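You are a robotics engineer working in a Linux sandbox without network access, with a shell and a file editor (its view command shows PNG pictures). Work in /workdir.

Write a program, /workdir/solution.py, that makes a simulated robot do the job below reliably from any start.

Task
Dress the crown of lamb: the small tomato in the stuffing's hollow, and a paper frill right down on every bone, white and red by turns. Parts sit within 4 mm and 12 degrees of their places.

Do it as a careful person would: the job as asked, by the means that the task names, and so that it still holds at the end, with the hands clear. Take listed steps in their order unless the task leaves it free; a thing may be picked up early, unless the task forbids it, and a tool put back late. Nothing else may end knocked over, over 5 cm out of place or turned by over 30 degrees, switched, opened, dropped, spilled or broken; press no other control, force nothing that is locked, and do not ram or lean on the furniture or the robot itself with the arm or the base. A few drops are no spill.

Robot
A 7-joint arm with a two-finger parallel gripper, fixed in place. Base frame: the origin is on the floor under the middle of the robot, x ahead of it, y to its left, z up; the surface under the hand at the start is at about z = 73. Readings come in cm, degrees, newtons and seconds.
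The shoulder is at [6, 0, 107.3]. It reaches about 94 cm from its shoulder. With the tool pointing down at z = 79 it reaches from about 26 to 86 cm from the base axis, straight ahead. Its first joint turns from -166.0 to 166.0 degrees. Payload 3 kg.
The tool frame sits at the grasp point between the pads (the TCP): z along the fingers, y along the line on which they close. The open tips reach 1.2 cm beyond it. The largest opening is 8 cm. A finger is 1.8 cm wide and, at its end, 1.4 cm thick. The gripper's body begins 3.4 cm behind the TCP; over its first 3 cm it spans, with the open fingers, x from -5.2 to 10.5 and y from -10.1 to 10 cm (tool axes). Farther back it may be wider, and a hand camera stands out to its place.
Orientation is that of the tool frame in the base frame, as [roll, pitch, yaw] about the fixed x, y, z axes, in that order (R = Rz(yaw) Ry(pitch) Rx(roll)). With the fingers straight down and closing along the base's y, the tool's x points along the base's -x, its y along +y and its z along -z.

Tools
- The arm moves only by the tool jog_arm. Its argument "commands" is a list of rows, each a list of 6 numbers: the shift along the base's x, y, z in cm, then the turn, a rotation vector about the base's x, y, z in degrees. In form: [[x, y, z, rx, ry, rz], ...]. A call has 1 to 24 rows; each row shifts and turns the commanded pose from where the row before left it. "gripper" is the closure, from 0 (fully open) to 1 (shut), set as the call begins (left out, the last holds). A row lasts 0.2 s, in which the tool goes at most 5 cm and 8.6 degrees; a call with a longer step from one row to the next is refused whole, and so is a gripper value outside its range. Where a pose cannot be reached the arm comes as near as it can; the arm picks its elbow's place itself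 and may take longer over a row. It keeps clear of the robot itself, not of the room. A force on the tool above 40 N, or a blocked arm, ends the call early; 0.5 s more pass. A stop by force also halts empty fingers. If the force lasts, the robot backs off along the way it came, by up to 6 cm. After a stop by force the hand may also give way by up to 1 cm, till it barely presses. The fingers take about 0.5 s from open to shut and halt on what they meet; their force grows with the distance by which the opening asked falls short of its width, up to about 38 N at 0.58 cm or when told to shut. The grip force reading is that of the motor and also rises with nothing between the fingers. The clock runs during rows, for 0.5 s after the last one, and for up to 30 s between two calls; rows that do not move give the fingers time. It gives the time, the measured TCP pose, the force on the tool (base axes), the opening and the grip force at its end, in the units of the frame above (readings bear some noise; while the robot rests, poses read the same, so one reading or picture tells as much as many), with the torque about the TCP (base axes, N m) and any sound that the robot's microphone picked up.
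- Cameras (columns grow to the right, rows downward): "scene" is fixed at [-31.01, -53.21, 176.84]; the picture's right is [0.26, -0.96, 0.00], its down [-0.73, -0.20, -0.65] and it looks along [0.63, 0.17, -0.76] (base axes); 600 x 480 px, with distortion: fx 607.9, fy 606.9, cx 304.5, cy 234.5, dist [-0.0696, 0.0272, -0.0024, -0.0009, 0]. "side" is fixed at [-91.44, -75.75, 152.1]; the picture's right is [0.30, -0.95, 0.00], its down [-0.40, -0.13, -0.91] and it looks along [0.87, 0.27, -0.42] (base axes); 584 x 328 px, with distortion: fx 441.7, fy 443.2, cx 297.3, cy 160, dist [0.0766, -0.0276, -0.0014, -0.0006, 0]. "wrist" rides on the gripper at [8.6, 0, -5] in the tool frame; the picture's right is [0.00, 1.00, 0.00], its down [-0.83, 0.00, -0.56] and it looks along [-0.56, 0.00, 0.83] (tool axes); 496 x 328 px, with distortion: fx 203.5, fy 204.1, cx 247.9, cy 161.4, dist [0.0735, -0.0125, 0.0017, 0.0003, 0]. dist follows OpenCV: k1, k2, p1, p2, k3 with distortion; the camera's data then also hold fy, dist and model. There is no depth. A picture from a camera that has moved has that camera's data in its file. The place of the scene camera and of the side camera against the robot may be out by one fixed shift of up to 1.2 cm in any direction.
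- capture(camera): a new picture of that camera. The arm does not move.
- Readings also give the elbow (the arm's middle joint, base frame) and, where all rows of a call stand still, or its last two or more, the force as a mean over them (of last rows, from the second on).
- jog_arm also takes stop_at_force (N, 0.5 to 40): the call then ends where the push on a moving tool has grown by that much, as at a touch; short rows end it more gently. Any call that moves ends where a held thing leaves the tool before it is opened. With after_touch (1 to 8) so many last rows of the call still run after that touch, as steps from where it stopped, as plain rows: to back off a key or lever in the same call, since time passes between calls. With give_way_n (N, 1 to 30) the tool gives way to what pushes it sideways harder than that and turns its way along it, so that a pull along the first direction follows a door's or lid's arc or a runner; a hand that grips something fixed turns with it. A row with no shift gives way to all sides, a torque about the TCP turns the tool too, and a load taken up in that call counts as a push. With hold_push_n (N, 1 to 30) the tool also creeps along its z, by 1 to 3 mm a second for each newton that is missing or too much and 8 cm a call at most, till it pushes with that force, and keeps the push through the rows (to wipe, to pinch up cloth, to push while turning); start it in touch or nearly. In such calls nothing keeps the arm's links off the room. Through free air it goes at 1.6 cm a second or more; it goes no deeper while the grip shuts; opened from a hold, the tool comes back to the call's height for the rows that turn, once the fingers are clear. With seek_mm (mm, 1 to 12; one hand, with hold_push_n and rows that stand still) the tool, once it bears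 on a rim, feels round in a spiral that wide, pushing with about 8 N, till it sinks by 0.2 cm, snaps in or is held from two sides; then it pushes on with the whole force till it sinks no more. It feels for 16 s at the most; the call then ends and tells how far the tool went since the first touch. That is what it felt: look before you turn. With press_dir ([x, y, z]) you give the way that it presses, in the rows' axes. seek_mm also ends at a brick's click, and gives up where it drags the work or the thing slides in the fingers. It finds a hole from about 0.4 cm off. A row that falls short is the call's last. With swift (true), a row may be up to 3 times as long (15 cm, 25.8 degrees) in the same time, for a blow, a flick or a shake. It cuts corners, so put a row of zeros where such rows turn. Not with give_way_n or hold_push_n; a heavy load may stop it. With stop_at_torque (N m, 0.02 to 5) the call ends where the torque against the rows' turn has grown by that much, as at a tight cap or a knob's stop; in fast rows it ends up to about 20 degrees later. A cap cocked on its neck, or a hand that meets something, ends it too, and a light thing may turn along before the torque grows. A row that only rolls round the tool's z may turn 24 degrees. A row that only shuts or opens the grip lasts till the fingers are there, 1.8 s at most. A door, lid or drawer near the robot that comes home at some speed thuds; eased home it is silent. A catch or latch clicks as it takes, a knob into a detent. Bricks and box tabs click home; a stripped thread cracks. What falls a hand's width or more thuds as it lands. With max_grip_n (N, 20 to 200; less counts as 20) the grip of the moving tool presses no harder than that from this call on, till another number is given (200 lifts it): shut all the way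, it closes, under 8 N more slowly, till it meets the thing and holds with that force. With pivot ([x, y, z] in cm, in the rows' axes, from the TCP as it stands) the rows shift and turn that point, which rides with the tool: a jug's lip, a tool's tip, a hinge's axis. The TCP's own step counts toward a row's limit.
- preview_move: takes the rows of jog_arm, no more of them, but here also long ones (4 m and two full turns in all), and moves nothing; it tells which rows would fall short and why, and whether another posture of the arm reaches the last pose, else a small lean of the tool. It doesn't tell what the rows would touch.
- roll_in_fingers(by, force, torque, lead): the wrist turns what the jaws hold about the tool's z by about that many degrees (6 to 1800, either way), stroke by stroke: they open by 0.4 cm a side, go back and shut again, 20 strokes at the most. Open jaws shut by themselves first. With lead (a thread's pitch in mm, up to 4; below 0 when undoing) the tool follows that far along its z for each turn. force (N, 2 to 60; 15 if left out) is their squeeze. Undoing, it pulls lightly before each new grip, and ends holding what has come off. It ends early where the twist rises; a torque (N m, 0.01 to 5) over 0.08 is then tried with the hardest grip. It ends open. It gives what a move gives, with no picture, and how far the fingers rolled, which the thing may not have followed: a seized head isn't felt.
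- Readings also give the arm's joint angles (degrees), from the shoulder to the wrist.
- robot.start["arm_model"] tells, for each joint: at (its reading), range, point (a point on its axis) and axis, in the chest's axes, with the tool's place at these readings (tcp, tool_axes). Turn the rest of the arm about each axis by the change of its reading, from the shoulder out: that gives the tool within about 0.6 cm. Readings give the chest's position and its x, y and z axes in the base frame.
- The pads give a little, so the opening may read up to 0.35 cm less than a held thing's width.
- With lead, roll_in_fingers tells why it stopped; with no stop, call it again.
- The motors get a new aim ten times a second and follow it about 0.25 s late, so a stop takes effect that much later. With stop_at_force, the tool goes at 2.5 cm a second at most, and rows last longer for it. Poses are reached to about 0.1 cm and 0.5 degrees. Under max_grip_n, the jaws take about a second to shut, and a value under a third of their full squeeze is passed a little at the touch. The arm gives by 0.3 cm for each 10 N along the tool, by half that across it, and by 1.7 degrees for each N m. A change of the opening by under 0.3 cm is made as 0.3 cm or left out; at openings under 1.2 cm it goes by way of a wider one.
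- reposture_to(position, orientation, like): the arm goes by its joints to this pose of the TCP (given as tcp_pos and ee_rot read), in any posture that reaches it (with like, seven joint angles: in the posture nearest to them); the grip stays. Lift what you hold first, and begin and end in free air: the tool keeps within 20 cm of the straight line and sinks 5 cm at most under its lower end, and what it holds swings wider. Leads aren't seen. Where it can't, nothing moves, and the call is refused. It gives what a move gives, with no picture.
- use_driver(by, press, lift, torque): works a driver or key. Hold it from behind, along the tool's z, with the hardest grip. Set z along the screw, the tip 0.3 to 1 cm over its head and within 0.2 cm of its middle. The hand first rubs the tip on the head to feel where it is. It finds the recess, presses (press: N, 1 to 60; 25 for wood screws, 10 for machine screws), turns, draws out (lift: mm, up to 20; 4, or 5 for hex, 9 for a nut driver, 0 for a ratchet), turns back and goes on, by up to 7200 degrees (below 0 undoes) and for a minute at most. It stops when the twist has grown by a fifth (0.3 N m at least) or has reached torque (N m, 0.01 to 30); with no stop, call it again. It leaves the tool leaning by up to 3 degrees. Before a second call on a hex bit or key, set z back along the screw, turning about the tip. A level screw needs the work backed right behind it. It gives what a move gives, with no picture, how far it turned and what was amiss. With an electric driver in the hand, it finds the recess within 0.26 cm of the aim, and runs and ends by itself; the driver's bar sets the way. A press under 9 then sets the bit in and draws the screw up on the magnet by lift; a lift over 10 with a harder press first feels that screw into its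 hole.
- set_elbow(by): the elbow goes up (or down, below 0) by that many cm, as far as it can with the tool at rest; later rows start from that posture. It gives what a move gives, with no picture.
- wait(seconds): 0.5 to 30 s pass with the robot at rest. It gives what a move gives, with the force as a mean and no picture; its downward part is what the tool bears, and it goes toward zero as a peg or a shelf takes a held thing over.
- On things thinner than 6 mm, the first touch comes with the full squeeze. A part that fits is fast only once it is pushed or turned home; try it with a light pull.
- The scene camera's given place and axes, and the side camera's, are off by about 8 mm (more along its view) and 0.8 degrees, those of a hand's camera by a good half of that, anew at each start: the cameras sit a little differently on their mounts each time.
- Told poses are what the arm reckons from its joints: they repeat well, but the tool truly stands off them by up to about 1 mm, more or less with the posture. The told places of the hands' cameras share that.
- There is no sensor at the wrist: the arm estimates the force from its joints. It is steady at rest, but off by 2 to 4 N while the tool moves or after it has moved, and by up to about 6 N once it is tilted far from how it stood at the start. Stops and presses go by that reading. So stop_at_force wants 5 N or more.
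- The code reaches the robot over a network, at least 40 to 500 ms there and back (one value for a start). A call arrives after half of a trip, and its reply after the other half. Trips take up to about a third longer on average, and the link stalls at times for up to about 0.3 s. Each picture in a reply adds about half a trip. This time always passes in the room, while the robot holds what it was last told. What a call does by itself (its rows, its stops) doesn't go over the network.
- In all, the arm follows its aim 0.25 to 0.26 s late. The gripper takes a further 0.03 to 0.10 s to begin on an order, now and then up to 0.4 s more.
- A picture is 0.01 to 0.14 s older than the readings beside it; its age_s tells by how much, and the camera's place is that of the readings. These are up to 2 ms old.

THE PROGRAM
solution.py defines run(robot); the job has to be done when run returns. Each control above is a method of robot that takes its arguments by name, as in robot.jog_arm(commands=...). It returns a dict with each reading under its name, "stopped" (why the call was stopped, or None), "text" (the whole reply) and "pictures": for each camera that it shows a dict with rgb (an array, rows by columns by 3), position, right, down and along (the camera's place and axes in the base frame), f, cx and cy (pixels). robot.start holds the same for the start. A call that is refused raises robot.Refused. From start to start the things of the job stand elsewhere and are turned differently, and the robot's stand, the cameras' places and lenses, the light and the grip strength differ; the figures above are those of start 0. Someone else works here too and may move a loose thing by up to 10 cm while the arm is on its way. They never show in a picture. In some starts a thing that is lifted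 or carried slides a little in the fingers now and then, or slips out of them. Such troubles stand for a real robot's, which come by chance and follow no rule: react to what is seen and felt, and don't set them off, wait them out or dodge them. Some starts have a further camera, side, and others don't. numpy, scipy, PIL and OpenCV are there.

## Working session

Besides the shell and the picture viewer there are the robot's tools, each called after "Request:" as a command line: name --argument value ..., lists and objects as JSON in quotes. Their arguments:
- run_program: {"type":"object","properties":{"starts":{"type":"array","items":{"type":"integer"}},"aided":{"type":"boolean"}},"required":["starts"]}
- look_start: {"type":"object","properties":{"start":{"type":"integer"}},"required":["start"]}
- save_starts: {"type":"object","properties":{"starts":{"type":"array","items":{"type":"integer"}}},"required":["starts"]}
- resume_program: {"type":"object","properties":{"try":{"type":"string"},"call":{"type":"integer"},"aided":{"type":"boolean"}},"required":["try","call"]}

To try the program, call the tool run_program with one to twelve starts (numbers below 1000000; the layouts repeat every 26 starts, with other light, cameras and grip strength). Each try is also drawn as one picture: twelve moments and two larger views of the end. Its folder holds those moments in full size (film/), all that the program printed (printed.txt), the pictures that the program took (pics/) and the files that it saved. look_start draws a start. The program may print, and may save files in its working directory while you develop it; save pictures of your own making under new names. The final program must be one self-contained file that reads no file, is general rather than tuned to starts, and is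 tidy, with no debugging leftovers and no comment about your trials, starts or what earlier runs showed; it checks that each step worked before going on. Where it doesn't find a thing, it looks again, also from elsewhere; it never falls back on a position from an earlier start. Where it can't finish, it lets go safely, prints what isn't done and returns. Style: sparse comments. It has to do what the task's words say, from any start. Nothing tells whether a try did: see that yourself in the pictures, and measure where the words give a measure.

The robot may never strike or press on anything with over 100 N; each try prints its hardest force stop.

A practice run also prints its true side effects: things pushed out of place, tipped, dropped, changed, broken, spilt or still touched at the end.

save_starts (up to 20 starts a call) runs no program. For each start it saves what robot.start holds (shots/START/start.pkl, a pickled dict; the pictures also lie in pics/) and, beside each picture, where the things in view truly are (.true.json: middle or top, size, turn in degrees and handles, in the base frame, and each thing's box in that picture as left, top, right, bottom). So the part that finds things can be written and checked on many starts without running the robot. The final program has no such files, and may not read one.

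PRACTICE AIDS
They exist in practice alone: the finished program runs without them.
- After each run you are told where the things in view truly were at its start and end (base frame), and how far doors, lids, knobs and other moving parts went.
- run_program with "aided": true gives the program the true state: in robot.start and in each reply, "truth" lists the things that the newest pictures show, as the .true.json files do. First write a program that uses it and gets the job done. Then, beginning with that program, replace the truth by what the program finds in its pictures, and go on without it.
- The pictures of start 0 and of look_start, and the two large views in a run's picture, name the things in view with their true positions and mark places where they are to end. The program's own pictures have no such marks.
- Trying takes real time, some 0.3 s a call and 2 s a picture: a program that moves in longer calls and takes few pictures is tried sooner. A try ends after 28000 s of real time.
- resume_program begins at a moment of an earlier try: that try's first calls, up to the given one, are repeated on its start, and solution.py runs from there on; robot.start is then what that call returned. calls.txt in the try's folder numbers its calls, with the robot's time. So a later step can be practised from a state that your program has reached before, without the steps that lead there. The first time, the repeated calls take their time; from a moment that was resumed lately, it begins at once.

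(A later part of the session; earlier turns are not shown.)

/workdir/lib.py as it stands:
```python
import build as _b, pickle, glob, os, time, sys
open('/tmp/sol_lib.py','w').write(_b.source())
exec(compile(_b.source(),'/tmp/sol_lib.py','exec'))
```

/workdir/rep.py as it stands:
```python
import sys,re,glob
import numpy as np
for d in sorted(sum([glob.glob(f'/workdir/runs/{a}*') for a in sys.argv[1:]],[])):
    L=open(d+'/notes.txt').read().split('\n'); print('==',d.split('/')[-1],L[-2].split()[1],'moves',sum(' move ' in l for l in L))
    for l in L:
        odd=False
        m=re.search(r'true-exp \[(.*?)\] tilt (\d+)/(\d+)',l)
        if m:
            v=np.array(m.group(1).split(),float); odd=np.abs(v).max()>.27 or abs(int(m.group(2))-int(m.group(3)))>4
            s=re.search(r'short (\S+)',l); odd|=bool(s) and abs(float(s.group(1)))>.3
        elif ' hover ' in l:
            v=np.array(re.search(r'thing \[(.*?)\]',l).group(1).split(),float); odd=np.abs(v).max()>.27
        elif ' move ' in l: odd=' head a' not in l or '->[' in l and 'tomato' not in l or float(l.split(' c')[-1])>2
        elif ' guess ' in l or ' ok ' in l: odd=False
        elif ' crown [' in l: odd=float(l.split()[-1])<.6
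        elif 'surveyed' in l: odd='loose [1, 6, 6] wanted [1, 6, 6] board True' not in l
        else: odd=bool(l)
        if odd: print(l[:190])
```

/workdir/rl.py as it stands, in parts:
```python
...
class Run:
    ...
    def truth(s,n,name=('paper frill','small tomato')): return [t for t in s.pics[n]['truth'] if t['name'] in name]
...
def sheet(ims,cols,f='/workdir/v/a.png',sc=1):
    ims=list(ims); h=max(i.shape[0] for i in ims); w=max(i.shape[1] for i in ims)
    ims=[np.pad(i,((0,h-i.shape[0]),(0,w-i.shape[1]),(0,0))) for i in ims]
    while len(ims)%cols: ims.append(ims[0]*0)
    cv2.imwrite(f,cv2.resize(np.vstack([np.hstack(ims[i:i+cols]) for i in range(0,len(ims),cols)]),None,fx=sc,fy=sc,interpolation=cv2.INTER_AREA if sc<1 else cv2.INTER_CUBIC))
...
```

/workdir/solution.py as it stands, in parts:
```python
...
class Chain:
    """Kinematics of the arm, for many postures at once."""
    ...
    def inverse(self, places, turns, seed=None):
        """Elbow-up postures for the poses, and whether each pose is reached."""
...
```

```bash
cd /workdir; python rep.py 032 | grep -v "row 1[0-9]: the force\|examined\|board True clutter" | cut -c1-150
```

```text
== 032_start26 t1326/1093 moves 18
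  80 t121/117 SAB {9: 'miss', 8: 'near', 7: 'miss', 5: 'near'}
   call 88 jog_arm stopped in row 1: the held thing left the tool;  at [21.65, -42.5, 75.58] []
   call 187 jog_arm None at [61.21, -24.91, 92.05] ['heard: thud']
 181 t330/295 SAB near [ 61.21 -24.91  92.05]
 181 t330/295 TROUBLE a thing slipped out of the fingers
 280 t479/421 SAB miss [-0.81  0.21 -0.29]
   call 289 jog_arm stopped in row 2: the force on the tool changed  at [37.05, -42.16, 90.63] []
   call 290 jog_arm stopped in row 4: the force on the tool changed  at [37.11, -42.18, 90.46] []
 287 t491/435 TROUBLE a frill did not go down
   call 394 jog_arm None at [4.06, -47.32, 89.8] ['heard: thud']
 389 t655/559 SAB near [  4.06 -47.32  89.8 ]
 389 t655/559 TROUBLE a thing slipped out of the fingers
 488 t808/682 SAB miss [ 0.17 -0.64 -0.03]
   call 499 jog_arm stopped in row 7: the force on the tool changed  at [37.78, -41.69, 89.47] []
   call 500 jog_arm stopped in row 2: the force on the tool changed  at [37.76, -41.72, 89.38] []
 497 t824/701 TROUBLE a frill did not go down
   call 590 jog_arm stopped in row 8: the force on the tool changed  at [36.98, -41.21, 90.98] []
 684 t1133/963 move red [ 78.  -32.7  75.4] ax[-0.  0.  1.] head a-30 t30/32 ->3 c2.1
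 697 t1161/980 TROUBLE the crown is no longer where it was
   call 793 jog_arm stopped in row 8: the force on the tool changed  at [41.16, -38.73, 90.87] []
== 032_start31 t3352/2367 moves 19
  64 t81/91 SAB {10: 'miss', 2: 'near', 5: 'miss', 3: 'near'}
   call 122 jog_arm None at [24.28, 58.01, 91.19] ['heard: thud']
 117 t220/194 SAB near [24.28 58.01 91.19]
 117 t220/194 TROUBLE a thing slipped out of the fingers
   call 300 jog_arm None at [36.4, 54.43, 87.69] ['heard: thud']
 293 t519/437 SAB near [36.4  54.43 87.69]
 293 t519/437 TROUBLE a thing slipped out of the fingers
 420 t721/593 SAB miss [-0.25  0.54 -0.25]
   call 430 jog_arm stopped in row 8: the force on the tool changed  at [42.89, 49.28, 91.52] []
   call 433 jog_arm stopped in row 3: the force on the tool changed  at [43.44, 49.14, 89.37] []
 436 t738/626 move white [25.1 56.5 78.3] ax[-0.47  0.87 -0.16] head a-90 t9/7 ->[48.8 19.  74.2] c3.7
 441 t755/635 hover thing [-0.61  1.21  1.87] seen [-0.52  0.93  1.87] share 0.37 fill 1.0
 441 t762/640 gripped true-exp [1.12 0.06 2.09] tilt 0/99 gap 2.37 f 9.4
   call 450 jog_arm stopped in row 2: the force on the tool changed  at [47.27, 19.08, 77.55] []
 478 t824/705 move white [37.6 52.8 75. ] ax[ 0.57 -0.64  0.53] head a90 t38/7 ->[56.   6.4 74.2] c4.8
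 525 t960/828 SAB miss [ 0.95 -0.18  0.  ]
   call 536 jog_arm stopped in row 8: the force on the tool changed  at [43.69, 53.1, 90.69] []
 541 t977/844 left true-exp [-2.12 -3.44  0.  ] tilt 16/16 gap 3.59 f 0.1
 541 t977/844 TROUBLE a frill did not stay on its bone
 715 t1284/1076 TROUBLE the fingers closed on nothing
 937 t1619/1274 move red [34.5 47.2 74.1] ax[0.98 0.17 0.12] head a-90 t7/7 ->[48.  17.6 74.2] c4.9
== 032_start32 t1222/1034 moves 19
  70 t92/96 SAB {1: 'miss', 7: 'near', 5: 'miss', 9: 'near'}
  75 t107/105 gripped true-exp [-0.32 -0.09 -0.14] tilt 0/0 gap 4.47 f 2.2
 100 t150/136 move tomato [64.7 -3.4 83.9] ax[0. 0. 1.] head a0 t0/0 ->[64.7 -3.1 84.1] c3.4
   call 109 jog_arm stopped in row 1: the held thing left the tool;  at [64.71, -3.42, 84.73] []
 105 t172/148 TROUBLE a thing slipped out of the fingers
 186 t274/240 move tomato [64.7 -3.4 83.9] ax[0. 0. 1.] head a0 t0/0 ->[64.7 -3.1 84.1] c3.5
 226 t354/305 hover thing [ 0.28 -0.09  0.  ] seen [ 0.22 -0.19  0.  ] share 0.24 fill 0.17
 237 t368/317 arrived true-exp [ 0.37 -0.04  0.1 ] tilt 17/16 gap 2.44 f 9.3
 264 t421/365 hover thing [ 0.28 -0.03  0.  ] seen [ 0.16 -0.09  0.  ] share 0.48 fill 0.86
 264 t430/370 SAB miss [-0.23 -0.63 -0.  ]
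   call 278 jog_arm stopped in row 8: the force on the tool changed  at [59.45, -11.6, 90.73] []
   call 279 jog_arm stopped in row 3: the force on the tool changed  at [59.45, -11.59, 90.59] []
 277 t450/387 TROUBLE a frill missed its bone
   call 388 jog_arm None at [53.86, 12.74, 92.31] ['heard: thud']
 383 t621/522 SAB near [53.86 12.74 92.31]
 383 t621/522 TROUBLE a thing slipped out of the fingers
   call 492 jog_arm None at [46.49, 15.47, 88.06] ['heard: thud']
 485 t773/652 SAB near [46.49 15.47 88.06]
 485 t773/652 TROUBLE a thing slipped out of the fingers
 603 t939/789 hover thing [ 0.28 -0.06  0.  ] seen [ 0.11 -0.09  0.  ] share 0.21 fill 0.41
 685 t1076/911 arrived true-exp [0.3  0.01 0.01] tilt 16/16 gap 2.39 f 8.8
 694 t1091/924 hover thing [ 0.28 -0.18  0.  ] seen [-0.06 -0.06  0.  ] share 0.21 fill 0.52
 694 t1096/926 gripped true-exp [ 0.11 -0.28  0.07] tilt 0/0 gap 2.42 f 6.8
 707 t1116/962 move red [77.8 19.  74.1] ax[0.92 0.37 0.12] skew10 a-95 t12/12 ->[ 43.5 -20.5  74.2] c5.7
== 032_start33 t1410/1162 moves 20
  68 t84/102 SAB {12: 'miss', 2: 'near', 4: 'miss', 7: 'near'}
 126 t221/201 SAB near [65.06 37.19 90.73]
 126 t221/201 TROUBLE a thing slipped out of the fingers
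 222 t368/341 gripped true-exp [ 0.18 -0.28  0.04] tilt 0/1 gap 2.45 f 9.5
 222 t370/343 SAB miss [0.7  0.18 0.  ]
   call 231 jog_arm stopped in row 8: the force on the tool changed  at [69.35, 15.49, 90.71] []
   call 233 jog_arm stopped in row 2: the force on the tool changed  at [69.46, 15.42, 90.5] []
   call 234 jog_arm stopped in row 3: the force on the tool changed  at [69.44, 15.32, 90.44] []
 230 t381/355 TROUBLE a frill did not go down
   call 354 jog_arm None at [48.98, 30.52, 90.89] ['heard: thud']
 348 t566/505 SAB near [48.98 30.52 90.89]
 348 t566/505 TROUBLE a thing slipped out of the fingers
 436 t682/603 arrived true-exp [0.32 0.01 0.03] tilt 16/16 gap 2.41 f 7.6
   call 439 jog_arm stopped in row 2: the force on the tool changed  at [79.05, 14.61, 88.95] []
 436 t690/613 TROUBLE a frill did not go down
 541 t851/752 hover thing [ 0.33 -0.08  0.  ] seen [ 0.17 -0.24  0.  ] share 0.46 fill 1.0
 541 t857/755 gripped true-exp [-0.06  0.38  0.12] tilt 0/0 gap 2.41 f 7.0
 578 t926/816 SAB miss [-0.02  0.92 -0.  ]
   call 589 jog_arm stopped in row 8: the force on the tool changed  at [66.11, 12.6, 90.46] []
   call 590 jog_arm stopped in row 2: the force on the tool changed  at [66.17, 12.43, 90.41] []
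 588 t939/831 TROUBLE a frill missed its bone
 667 t1042/910 hover thing [ 0.28 -0.02  0.  ] seen [ 0.12 -0.02  0.  ] share 0.66 fill 1.0
 704 t1109/959 hover thing [ 0.28 -0.    0.  ] seen [0.11 0.01 0.  ] share 0.6 fill 1.0
   call 710 jog_arm stopped in row 4: the held thing left the tool;  at [47.48, 1.23, 96.98] ['heard: thud']
 704 t1122/968 TROUBLE the arm was stopped on its way
 831 t1298/1098 move red [81.5 45.2 75.4] ax[-0. -0.  1.] skew7 a53 t53/53 ->[ 48.6 -29.   75.6] c3.6
== 032_start34 t1210/1015 moves 19
  13 t19/15 crown [64.35 17.87 -0.73 64.83 17.9 ] [ 0.06 -0.72 -0.39 -1.41 -0.78  0.33] 0.46
  87 t126/113 SAB {12: 'miss', 9: 'near', 7: 'miss', 2: 'near'}
   call 146 jog_arm None at [62.42, 44.44, 89.06] ['heard: thud']
 141 t238/200 SAB near [62.42 44.44 89.06]
 141 t238/200 TROUBLE a thing slipped out of the fingers
 275 t437/375 arrived true-exp [ 0.29 -0.04  0.02] tilt 15/16 gap 2.41 f 10.3
 297 t477/406 arrived true-exp [-0.    0.49  0.16] tilt 19/16 gap 2.44 f 12.7
   call 299 jog_arm stopped in row 5: the held thing left the tool;  at [56.84, 21.36, 90.13] []
   call 300 jog_arm stopped in row 3: the force on the tool changed  at [56.79, 21.33, 89.99] []
 297 t486/414 TROUBLE a thing slipped out of the fingers
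 383 t597/507 move white [58.1 34.9 74.1] ax[-0.17 -0.98  0.12] head a90 t7/7 ->[41.8 40.4 74.2] c3.9
 417 t660/556 arrived true-exp [-0.39 -0.11 -0.02] tilt 16/16 gap 2.41 f 7.1
 423 t669/573 move white [47.7 26.6 74.1] ax[0.96 0.23 0.12] tube a-75 t8/8 ->[41.  39.  74.2] c4.3
   call 434 jog_arm None at [49.32, 25.42, 86.6] ['heard: thud']
 429 t694/590 SAB near [49.32 25.42 86.6 ]
 429 t694/590 TROUBLE a thing slipped out of the fingers
 507 t790/684 move white [48.2 28.9 74.1] ax[0.82 0.57 0.12] head a-75 t11/8 ->[39.  41.  74.2] c4.7
 554 t885/752 SAB miss [-0.3   0.79  0.  ]
   call 563 jog_arm stopped in row 3: the force on the tool changed  at [74.51, 16.8, 90.09] []
   call 564 jog_arm stopped in row 2: the force on the tool changed  at [74.53, 16.83, 90.05] []
 561 t896/766 TROUBLE a frill did not go down
== 032_start35 t1267/1091 moves 20
  69 t78/94 SAB {4: 'miss', 12: 'near', 2: 'miss', 7: 'near'}
   call 77 jog_arm stopped in row 1: the held thing left the tool;  at [45.63, -13.98, 75.62] []
  99 t143/135 move tomato [64.3 -3.4 83.9] ax[0. 0. 1.] head a0 t0/0 ->[64.4 -3.1 84.1] c3.4
 103 t156/142 TROUBLE a thing slipped out of the fingers
 176 t262/243 SAB miss [0.05 0.59 0.  ]
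   call 188 jog_arm stopped in row 2: the force on the tool changed  at [73.11, 1.53, 90.33] []
   call 189 jog_arm stopped in row 8: the force on the tool changed  at [72.66, 1.39, 88.93] []
 186 t275/256 TROUBLE a frill did not go down
 270 t394/369 hover thing [ 0.01 -0.32  0.  ] seen [ 0.02 -0.34  0.  ] share 0.52 fill 0.89
 270 t398/372 gripped true-exp [ 0.28  0.18 -0.  ] tilt 0/0 gap 2.44 f 9.7
 283 t414/384 left true-exp [-0.06  0.28  0.  ] tilt 16/16 gap 3.63 f 0.1
 286 t422/394 hover thing [-0.04 -0.28  0.  ] seen [-0.05 -0.26  0.  ] share 0.51 fill 0.92
 286 t428/397 gripped true-exp [0.28 0.18 0.04] tilt 0/1 gap 2.44 f 9.5
 286 t430/399 SAB miss [-0.6   0.02 -0.  ]
   call 298 jog_arm stopped in row 8: the force on the tool changed  at [59.96, -11.8, 90.66] []
   call 300 jog_arm stopped in row 8: the force on the tool changed  at [60.23, -11.34, 89.05] []
   call 301 jog_arm stopped in row 3: the force on the tool changed  at [60.24, -11.34, 89.08] []
 297 t448/416 TROUBLE a frill did not go down
   call 426 jog_arm None at [48.61, 20.06, 92.4] ['heard: thud']
 420 t641/588 SAB near [48.61 20.06 92.4 ]
 420 t641/588 TROUBLE a thing slipped out of the fingers
 573 t858/785 hover thing [-0.02 -0.31  0.  ] seen [-0.05 -0.22  0.  ] share 0.47 fill 0.96
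   call 580 jog_arm None at [71.98, 16.02, 90.87] ['heard: thud']
 573 t869/792 SAB near [71.98 16.02 90.87]
 573 t869/792 TROUBLE a thing slipped out of the fingers
 656 t959/861 move tomato [64.3 -3.5 83.9] ax[0. 0. 1.] head a0 t0/0 ->[64.4 -3.1 84.1] c3.5
 689 t1011/901 move tomato [64.4 -3.5 83.9] ax[0. 0. 1.] head a0 t0/0 ->[64.4 -3.1 84.1] c3.4
 750 t1123/984 hover thing [-0.05 -0.28  0.  ] seen [-0.01 -0.2   0.  ] share 0.66 fill 0.99
 796 t1198/1038 arrived true-exp [-0.29  0.04  0.1 ] tilt 16/16 gap 2.42 f 9.4
```

```bash
cd /workdir && grep -v " ok \|guess" runs/032_start31/notes.txt | awk '$1>=541 && $1<=830' | cut -c1-150 | head -32; grep -h "tomato" -A1 runs/032_start35/notes.txt | grep -v "guess\|--\|surveyed\|ok seat" | cut -c1-130 | head -40
```

```text
 541 t977/844 left true-exp [-2.12 -3.44  0.  ] tilt 16/16 gap 3.59 f 0.1
 541 t977/844 TROUBLE a frill did not stay on its bone
 554 t998/858 crown [51.24 46.98 14.66 51.2  47.  ] [-0.19  0.19 -0.58 -0.09  0.32  0.19] 0.72
 614 t1086/927   examined red [34.6 47.2 74.1] [0.98 0.17 0.12] 0.69
 614 t1086/927 surveyed loose [0, 1, 6] wanted [0, 1, 6] board True clutter 498
 614 t1086/928 move white [25.6 55.2 76.4] ax[ 0. -0.  1.] head a-20 t20/16 ->1 c0.0
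 619 t1095/932 hover thing [-0.08 -0.07  0.  ] seen [-0.03 -0.05  0.  ] share 0.51 fill 1.0
 619 t1102/935 gripped true-exp [ 0.11 -0.07 -0.07] tilt 0/0 gap 2.41 f 10.9
 631 t1117/948 arrived true-exp [ 0.17 -0.03 -0.06] tilt 15/16 gap 2.41 f 10.8
 636 t1125/956 left true-exp [ 0.12 -0.05  0.  ] tilt 16/16 gap 3.63 f 0.0
 636 t1125/963 move red [44.2 65.  76.4] ax[-0. -0.  1.] head a0 t0/16 ->10 c0.0
 641 t1140/970 hover thing [-0.08 -0.05 -0.  ] seen [-0.07 -0.09 -0.  ] share 0.62 fill 0.82
 641 t1147/973 gripped true-exp [-0.03 -0.04  0.01] tilt 0/0 gap 2.44 f 9.3
 652 t1158/982 arrived true-exp [ 0.   -0.07  0.01] tilt 16/16 gap 2.44 f 9.0
 657 t1166/989 left true-exp [ 0.01 -0.1   0.  ] tilt 16/16 gap 3.63 f 0.1
 657 t1166/993 move red [37.5 68.  76.4] ax[-0. -0.  1.] head a0 t0/16 ->4 c0.0
 661 t1176/997 hover thing [-0.07  0.01 -0.  ] seen [ 0.05 -0.01 -0.  ] share 0.49 fill 0.67
 661 t1181/1000 gripped true-exp [-0.04  0.08 -0.03] tilt 0/0 gap 2.41 f 12.0
 669 t1188/1005 arrived true-exp [ 0.02 -0.06  0.01] tilt 15/16 gap 2.41 f 11.3
 674 t1197/1014 left true-exp [0.08 0.06 0.  ] tilt 16/16 gap 3.63 f 0.1
 674 t1197/1016 move red [33.6 63.8 76.4] ax[ 0. -0.  1.] head a10 t10/15 ->6 c0.0
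 678 t1206/1020 hover thing [-0.13 -0.03  0.  ] seen [-0.14 -0.06  0.  ] share 0.73 fill 0.99
 678 t1212/1023 gripped true-exp [-0.02 -0.17  0.04] tilt 0/0 gap 2.44 f 9.4
 688 t1221/1030 arrived true-exp [ 0.06  0.03 -0.02] tilt 17/16 gap 2.44 f 9.4
 693 t1230/1037 left true-exp [-0.01  0.05  0.  ] tilt 16/16 gap 3.63 f 0.1
 693 t1230/1039 move red [25.7 67.3 76.4] ax[ 0. -0.  1.] head a-10 t10/15 ->0 c0.0
 696 t1236/1042 hover thing [-0.06 -0.03  0.  ] seen [-0.05 -0.01  0.  ] share 0.57 fill 1.0
 696 t1243/1046 gripped true-exp [-0.06 -0.06 -0.09] tilt 0/0 gap 2.41 f 8.3
 706 t1256/1059 arrived true-exp [-0.12  0.02 -0.12] tilt 16/16 gap 2.41 f 8.8
 711 t1265/1065 left true-exp [0.11 0.01 0.  ] tilt 16/16 gap 3.59 f 0.0
 711 t1265/1067 move red [36.  82.4 75.4] ax[ 0. -0.  1.] head a-38 t38/44 ->8 c1.4
 715 t1272/1070 hover thing [-0.08  0.01 -0.  ] seen [-0.06 -0.14 -0.  ] share 0.57 fill 1.0
  15 t24/18  ok tomato share 0 off [0. 0. 0.]
  69 t78/60  ok board score 0.85
  69 t78/94 move tomato [ 45.6 -13.8  74.9] ax[0. 0. 1.] head a15 t15/15 ->[64.4 -3.1 84.1] c1.8
  69 t78/94 SAB {4: 'miss', 12: 'near', 2: 'miss', 7: 'near'}
  99 t143/134  ok tomato share 0.88 off [-0.17 -0.27  0.01]
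  99 t143/135 move tomato [64.3 -3.4 83.9] ax[0. 0. 1.] head a0 t0/0 ->[64.4 -3.1 84.1] c3.4
 103 t150/139 hover thing [-0.13 -0.21  0.01] seen [-0.16 -0.28  0.01] share 0.55 fill 0.83
 119 t175/155  ok tomato share 0.89 off [-0.15 -0.27 -0.05]
 173 t229/198  ok board score 0.84
 212 t312/289  ok tomato share 0.91 off [-0.09 -0.26 -0.05]
 267 t367/334  ok board score 0.84
 321 t481/439  ok tomato share 0.91 off [-0.11 -0.3  -0.04]
 375 t535/479  ok board score 0.86
 439 t660/603  ok tomato share 0.91 off [-0.11 -0.33 -0.02]
 493 t714/649  ok board score 0.84
 593 t888/806  ok tomato share 0.91 off [-0.11 -0.36 -0.01]
 647 t942/847  ok board score 0.85
 656 t959/861 move tomato [64.3 -3.5 83.9] ax[0. 0. 1.] head a0 t0/0 ->[64.4 -3.1 84.1] c3.5
 660 t966/864 hover thing [-0.07 -0.2  -0.01] seen [-0.12 -0.27 -0.01] share 0.79 fill 0.83
 689 t1011/901  ok tomato share 0.92 off [-0.02 -0.38  0.02]
 689 t1011/901 move tomato [64.4 -3.5 83.9] ax[0. 0. 1.] head a0 t0/0 ->[64.4 -3.1 84.1] c3.4
 694 t1023/907 hover thing [-0.09 -0.21  0.02] seen [-0.04 -0.29  0.02] share 0.74 fill 0.61
 724 t1070/943  ok tomato share 0.9 off [-0.14 -0.02  0.01]
 724 t1070/948 move red [67.9 14.7 76.4] ax[-0. -0.  1.] head a0 t0/16 ->11 c0.0
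 838 t1267/1091  ok tomato share 0.92 off [-0.14 -0.04  0.03]
```

```bash
cd /workdir && sed -n 712,724p runs/032_start31/calls.txt; cat > t_x.py <<'E'
from rl import *
r=Run('032_start31')
m=[e for e in r.notes if e['tag']=='move' and e['pic']==711][0]['move']
P,R,w=m['taken']; print(P,R.T.round(2),w,m['grip'],r.pics[715]['last'])
ch=Chain(r.start); print(ch.inverse(P[None],R[None]))
print([(n,t['centre'],t['tilt']) for n in r.pics if 711<=n<800 for t in r.truth(n) if t['centre'][1]>78][:6])
open('solution.py','w').write(f'''import numpy as np
def run(robot):
    k=lambda r:print(*[r.get(q) for q in('tcp_pos','ee_rot','ft_force','joint angles','finger_gap','stopped')],[t['centre']+[t['tilt']] for t in robot.capture(camera='wrist').get('truth',[]) if 'paper' in t['name'] and t['centre'][1]>78])
    r=robot.jog_arm(commands=[[0]*6]); k(r)
    r=robot.jog_arm(commands=[[0,0,-7/15,0,0,0]]*15,stop_at_force=7); k(r)
''')
E
python t_x.py
```

```text
712 1267.2 s jog_arm
713 1269.8 s jog_arm
714 1272.1 s jog_arm
715 1272.3 s capture
716 1276.2 s jog_arm
717 1277.1 s jog_arm
718 1278.2 s jog_arm
719 1279.3 s jog_arm
720 1280.5 s jog_arm
721 1281.6 s jog_arm
722 1283.7 s jog_arm
723 1287.0 s jog_arm
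724 1287.2 s capture
[36.06850958 82.049073   77.47583776] [[ 0.1  -0.79 -0.61]
 [-0.99 -0.13  0.  ]
 [-0.08  0.6  -0.79]] [ 5.81148136e-05 -7.33859037e-05  9.99999996e-01] {'axes': array([[ 0.        ,  0.79335334, -0.60876143],
       [ 1.        ,  0.        ,  0.        ],
       [ 0.        , -0.60876143, -0.79335334]]), 'head': array([0. , 0. , 0.6]), 'cost': 0.2888888888888889, 'shut': (2.22, 2.12), 'taking': 4.0, 'leaving': 3.6} {'stopped': None, 't': 1272.1, 'tcp_pos': [36.02, 82.04, 84.49], 'ee_rot': [179.5, 37.5, -82.9], 'ft_force': [-2.3, -3.1, -3.2], 'ft_torque': [0.44, -0.29, -0.31], 'finger_gap': 4.0, 'grasp_force': 0.1, 'joint angles': [62.5, 68.8, 11.5, 54.5, 20.9, 26.8, -49.8], 'elbow': [19.5, 29.51, 111.2], "joints allow a turn about the tool's z of": [180.0, -180.0], 'chest position': [-0.01, -0.0, 107.29], 'chest axes': [[1.0, 0.0, 0.0], [0.0, 1.0, 0.0], [0.0, 0.0, 1.0]]}
(array([[ 6.89740491e+01,  8.02780422e+01, -2.25654475e-03,
         4.19967145e+01,  3.70743091e+01,  2.88414966e+01,
        -5.68219372e+01]]), array([ True]))
[(711, [36.1, 82.4, 75.4], 0), (715, [36.1, 82.4, 75.4], 0), (724, [41.3, 88.8, 74.1], 83), (728, [41.3, 88.8, 74.1], 83), (730, [41.3, 88.8, 74.1], 83), (732, [41.3, 88.8, 74.1], 83)]
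```

Request:
resume_program --try "032_start31" --call 715 --aided true

```text
start 31: the program ran to its end; ended at 1278 s after 4 calls; force stops 0; side effects: none; picture: runs/033_start31/film.png
truly, at the start (base frame, cm): paper frill middle [21.6, 59.2, 76.4], turned 137.0 degrees; paper frill middle [25.8, 67.3, 76.4], turned 144.0 degrees; paper frill middle [25.7, 55.3, 76.4], turned 137.0 degrees; paper frill middle [33.7, 63.8, 76.4], turned 137.0 degrees; paper frill middle [29.8, 51.5, 76.4], turned 137.0 degrees; paper frill middle [37.7, 60.0, 76.4], turned 137.0 degrees; paper frill middle [28.4, 78.3, 75.4], turned 68.0 degrees; paper frill middle [36.1, 82.4, 75.4], turned -96.0 degrees; paper frill middle [29.7, 59.6, 76.4], turned 137.0 degrees; paper frill middle [37.6, 68.0, 76.4], turned 137.0 degrees; paper frill middle [33.8, 55.7, 76.4], turned 137.0 degrees; paper frill middle [44.3, 65.1, 76.4], turned -28.0 degrees; small tomato middle [64.1, 31.6, 74.8], turned 111.0 degrees; frill board middle [31.7, 61.7, 74.3], turned -43.0 degrees
truly, at the end (base frame, cm): paper frill middle [45.4, 41.2, 86.7], turned 134.0 degrees; paper frill middle [59.2, 49.1, 86.7], turned 127.0 degrees; paper frill middle [57.1, 52.7, 86.7], turned 28.0 degrees; paper frill middle [43.3, 44.9, 86.7], turned 113.0 degrees; paper frill middle [53.4, 39.0, 86.7], turned 133.0 degrees; paper frill middle [34.7, 47.3, 74.1], turned 124.0 degrees; paper frill middle [43.3, 49.3, 86.7], turned 85.0 degrees; paper frill middle [40.9, 88.8, 74.1], turned 177.0 degrees; paper frill middle [49.2, 55.1, 86.7], turned 133.0 degrees; paper frill middle [45.5, 52.8, 86.7], turned 169.0 degrees; paper frill middle [59.3, 44.8, 86.7], turned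 -68.0 degrees; paper frill middle [57.1, 41.1, 86.7], turned 19.0 degrees; small tomato middle [51.1, 47.0, 83.9], turned -23.0 degrees; frill board middle [31.7, 61.7, 74.3], turned -43.0 degrees; crown roast leaflet middle [62.3, 75.8, 86.3], turned -44.0 degrees; lamb crown roast middle [51.3, 47.1, 80.5], turned -45.0 degrees
[36.05, 82.07, 84.42] [179.5, 37.5, -82.9] [-2.3, -2.4, -2.8] [62.5, 68.9, 11.5, 54.3, 20.9, 26.8, -49.8] 4.0 None [[36.1, 82.4, 75.4, 0]]
[36.03, 82.09, 77.37] [179.5, 37.4, -82.9] [-1.4, -2.0, -2.5] [63.3, 80.8, 12.5, 42.8, 19.6, 26.7, -50.6] 4.0 None [[40.9, 88.8, 74.1, 83]]
```

```bash
cd /workdir && ls runs/033_start31/film runs/033_start31/pics; python - <<'E'
from rl import *
F=sorted(glob.glob('runs/033_start31/pics/*wrist.png'))
sheet([cv2.imread(f) for f in F[-2:]],2)
E
cat > solution.py <<'E'
import numpy as np
def run(robot):
    k=lambda r:print(*[r.get(q) for q in('tcp_pos','ee_rot','ft_force','finger_gap','stopped')],[t['centre']+[t['tilt']] for t in robot.capture(camera='wrist').get('truth',[]) if 'paper' in t['name'] and t['centre'][1]>78])
    for n in (6,2,2,1,1,1,1,1):
        r=robot.jog_arm(commands=[[0,0,-7/15,0,0,0]]*n,stop_at_force=7); k(r)
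E
```

```text
runs/033_start31/film:
00_0s.png
01_36s.png
02_71s.png
03_126s.png
04_192s.png
05_272s.png
06_440s.png
07_614s.png
08_801s.png
09_942s.png
10_1104s.png
11_1278s.png

runs/033_start31/pics:
773_wrist.json
773_wrist.png
775_wrist.json
775_wrist.png
777_wrist.json
777_wrist.png
```

Request:
resume_program --try "032_start31" --call 715 --aided true

```text
start 31: the program ran to its end; ended at 1284 s after 16 calls; force stops 0; side effects: none; picture: runs/034_start31/film.png
truly, at the start (base frame, cm): paper frill middle [21.6, 59.2, 76.4], turned 137.0 degrees; paper frill middle [25.8, 67.3, 76.4], turned 144.0 degrees; paper frill middle [25.7, 55.3, 76.4], turned 137.0 degrees; paper frill middle [33.7, 63.8, 76.4], turned 137.0 degrees; paper frill middle [29.8, 51.5, 76.4], turned 137.0 degrees; paper frill middle [37.7, 60.0, 76.4], turned 137.0 degrees; paper frill middle [28.4, 78.3, 75.4], turned 68.0 degrees; paper frill middle [36.1, 82.4, 75.4], turned -96.0 degrees; paper frill middle [29.7, 59.6, 76.4], turned 137.0 degrees; paper frill middle [37.6, 68.0, 76.4], turned 137.0 degrees; paper frill middle [33.8, 55.7, 76.4], turned 137.0 degrees; paper frill middle [44.3, 65.1, 76.4], turned -28.0 degrees; small tomato middle [64.1, 31.6, 74.8], turned 111.0 degrees; frill board middle [31.7, 61.7, 74.3], turned -43.0 degrees
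truly, at the end (base frame, cm): paper frill middle [45.4, 41.2, 86.7], turned 134.0 degrees; paper frill middle [59.2, 49.1, 86.7], turned 127.0 degrees; paper frill middle [57.1, 52.7, 86.7], turned 28.0 degrees; paper frill middle [43.3, 44.9, 86.7], turned 113.0 degrees; paper frill middle [53.4, 39.0, 86.7], turned 133.0 degrees; paper frill middle [34.7, 47.3, 74.1], turned 124.0 degrees; paper frill middle [43.3, 49.3, 86.7], turned 85.0 degrees; paper frill middle [40.9, 88.8, 74.1], turned 177.0 degrees; paper frill middle [49.2, 55.1, 86.7], turned 133.0 degrees; paper frill middle [45.5, 52.8, 86.7], turned 169.0 degrees; paper frill middle [59.3, 44.8, 86.7], turned -68.0 degrees; paper frill middle [57.1, 41.1, 86.7], turned 19.0 degrees; small tomato middle [51.1, 47.0, 83.9], turned -23.0 degrees; frill board middle [31.7, 61.7, 74.3], turned -43.0 degrees; crown roast leaflet middle [62.3, 75.8, 86.3], turned -44.0 degrees; lamb crown roast middle [51.3, 47.1, 80.5], turned -45.0 degrees
[36.01, 82.06, 81.67] [179.6, 37.5, -82.9] [-1.3, -1.6, -3.4] 4.0 None [[40.9, 88.8, 74.1, 83]]
[36.05, 82.08, 80.71] [179.5, 37.5, -82.9] [-0.9, -2.0, -2.9] 4.0 None [[40.9, 88.8, 74.1, 83]]
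[36.03, 82.07, 79.71] [179.6, 37.5, -82.9] [-0.9, -2.1, -2.8] 4.0 None [[40.9, 88.8, 74.1, 83]]
[36.04, 82.04, 79.22] [179.5, 37.5, -82.9] [-0.4, -1.5, -3.9] 4.0 None [[40.9, 88.8, 74.1, 83]]
[36.04, 82.07, 78.85] [179.6, 37.5, -82.9] [-1.1, -1.4, -3.8] 4.0 None [[40.9, 88.8, 74.1, 83]]
[36.05, 82.06, 78.38] [179.5, 37.5, -82.9] [-1.3, -1.1, -4.0] 4.0 None [[40.9, 88.8, 74.1, 83]]
[36.08, 82.07, 77.86] [179.6, 37.5, -82.9] [-0.5, -1.3, -3.2] 4.0 None [[40.9, 88.8, 74.1, 83]]
[36.03, 82.07, 77.39] [179.5, 37.5, -82.9] [-2.1, -1.9, -2.6] 4.0 None [[40.9, 88.8, 74.1, 83]]
```

```bash
cd /workdir && ls && wc -l src/*.py && cat build.py && ls runs 2>/dev/null | tail -5
```

```text
build.py
calib.pkl
data.py
dev
ed.py
ev.sh
lay.py
lib.py
mk_models.py
models
mont.py
old
p1.txt
p2.txt
pics
pm.py
rep.py
rl.py
runs
shots
solution.py
src
start0
t_b2.py
t_board.py
t_col.py
t_crown.py
t_dress.py
t_ex.py
t_fr.py
t_hand.py
t_one.py
t_plan.py
t_room.py
t_room2.py
t_shape.py
t_so.py
t_st.py
t_stereo.py
t_stock.py
t_stress.py
t_sv.py
t_tom.py
t_tom2.py
t_white.py
t_why.py
t_x.py
v
  125 src/a_geom.py
  166 src/b_view.py
  170 src/c_crown.py
  233 src/d_things.py
  148 src/e_room.py
   77 src/f_chain.py
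  121 src/g_space.py
  120 src/h_arm.py
  284 src/i_scene.py
  165 src/j_plan.py
  168 src/k_job.py
 1777 total
import glob,sys
def source(extra=()):
    return ''.join(open(f).read() for f in sorted(glob.glob('/workdir/src/*.py'))+list(extra))
if __name__=='__main__':
    open('/workdir/solution.py','w').write(source(sys.argv[1:]))
032_start33
032_start34
032_start35
033_start31
034_start31
```

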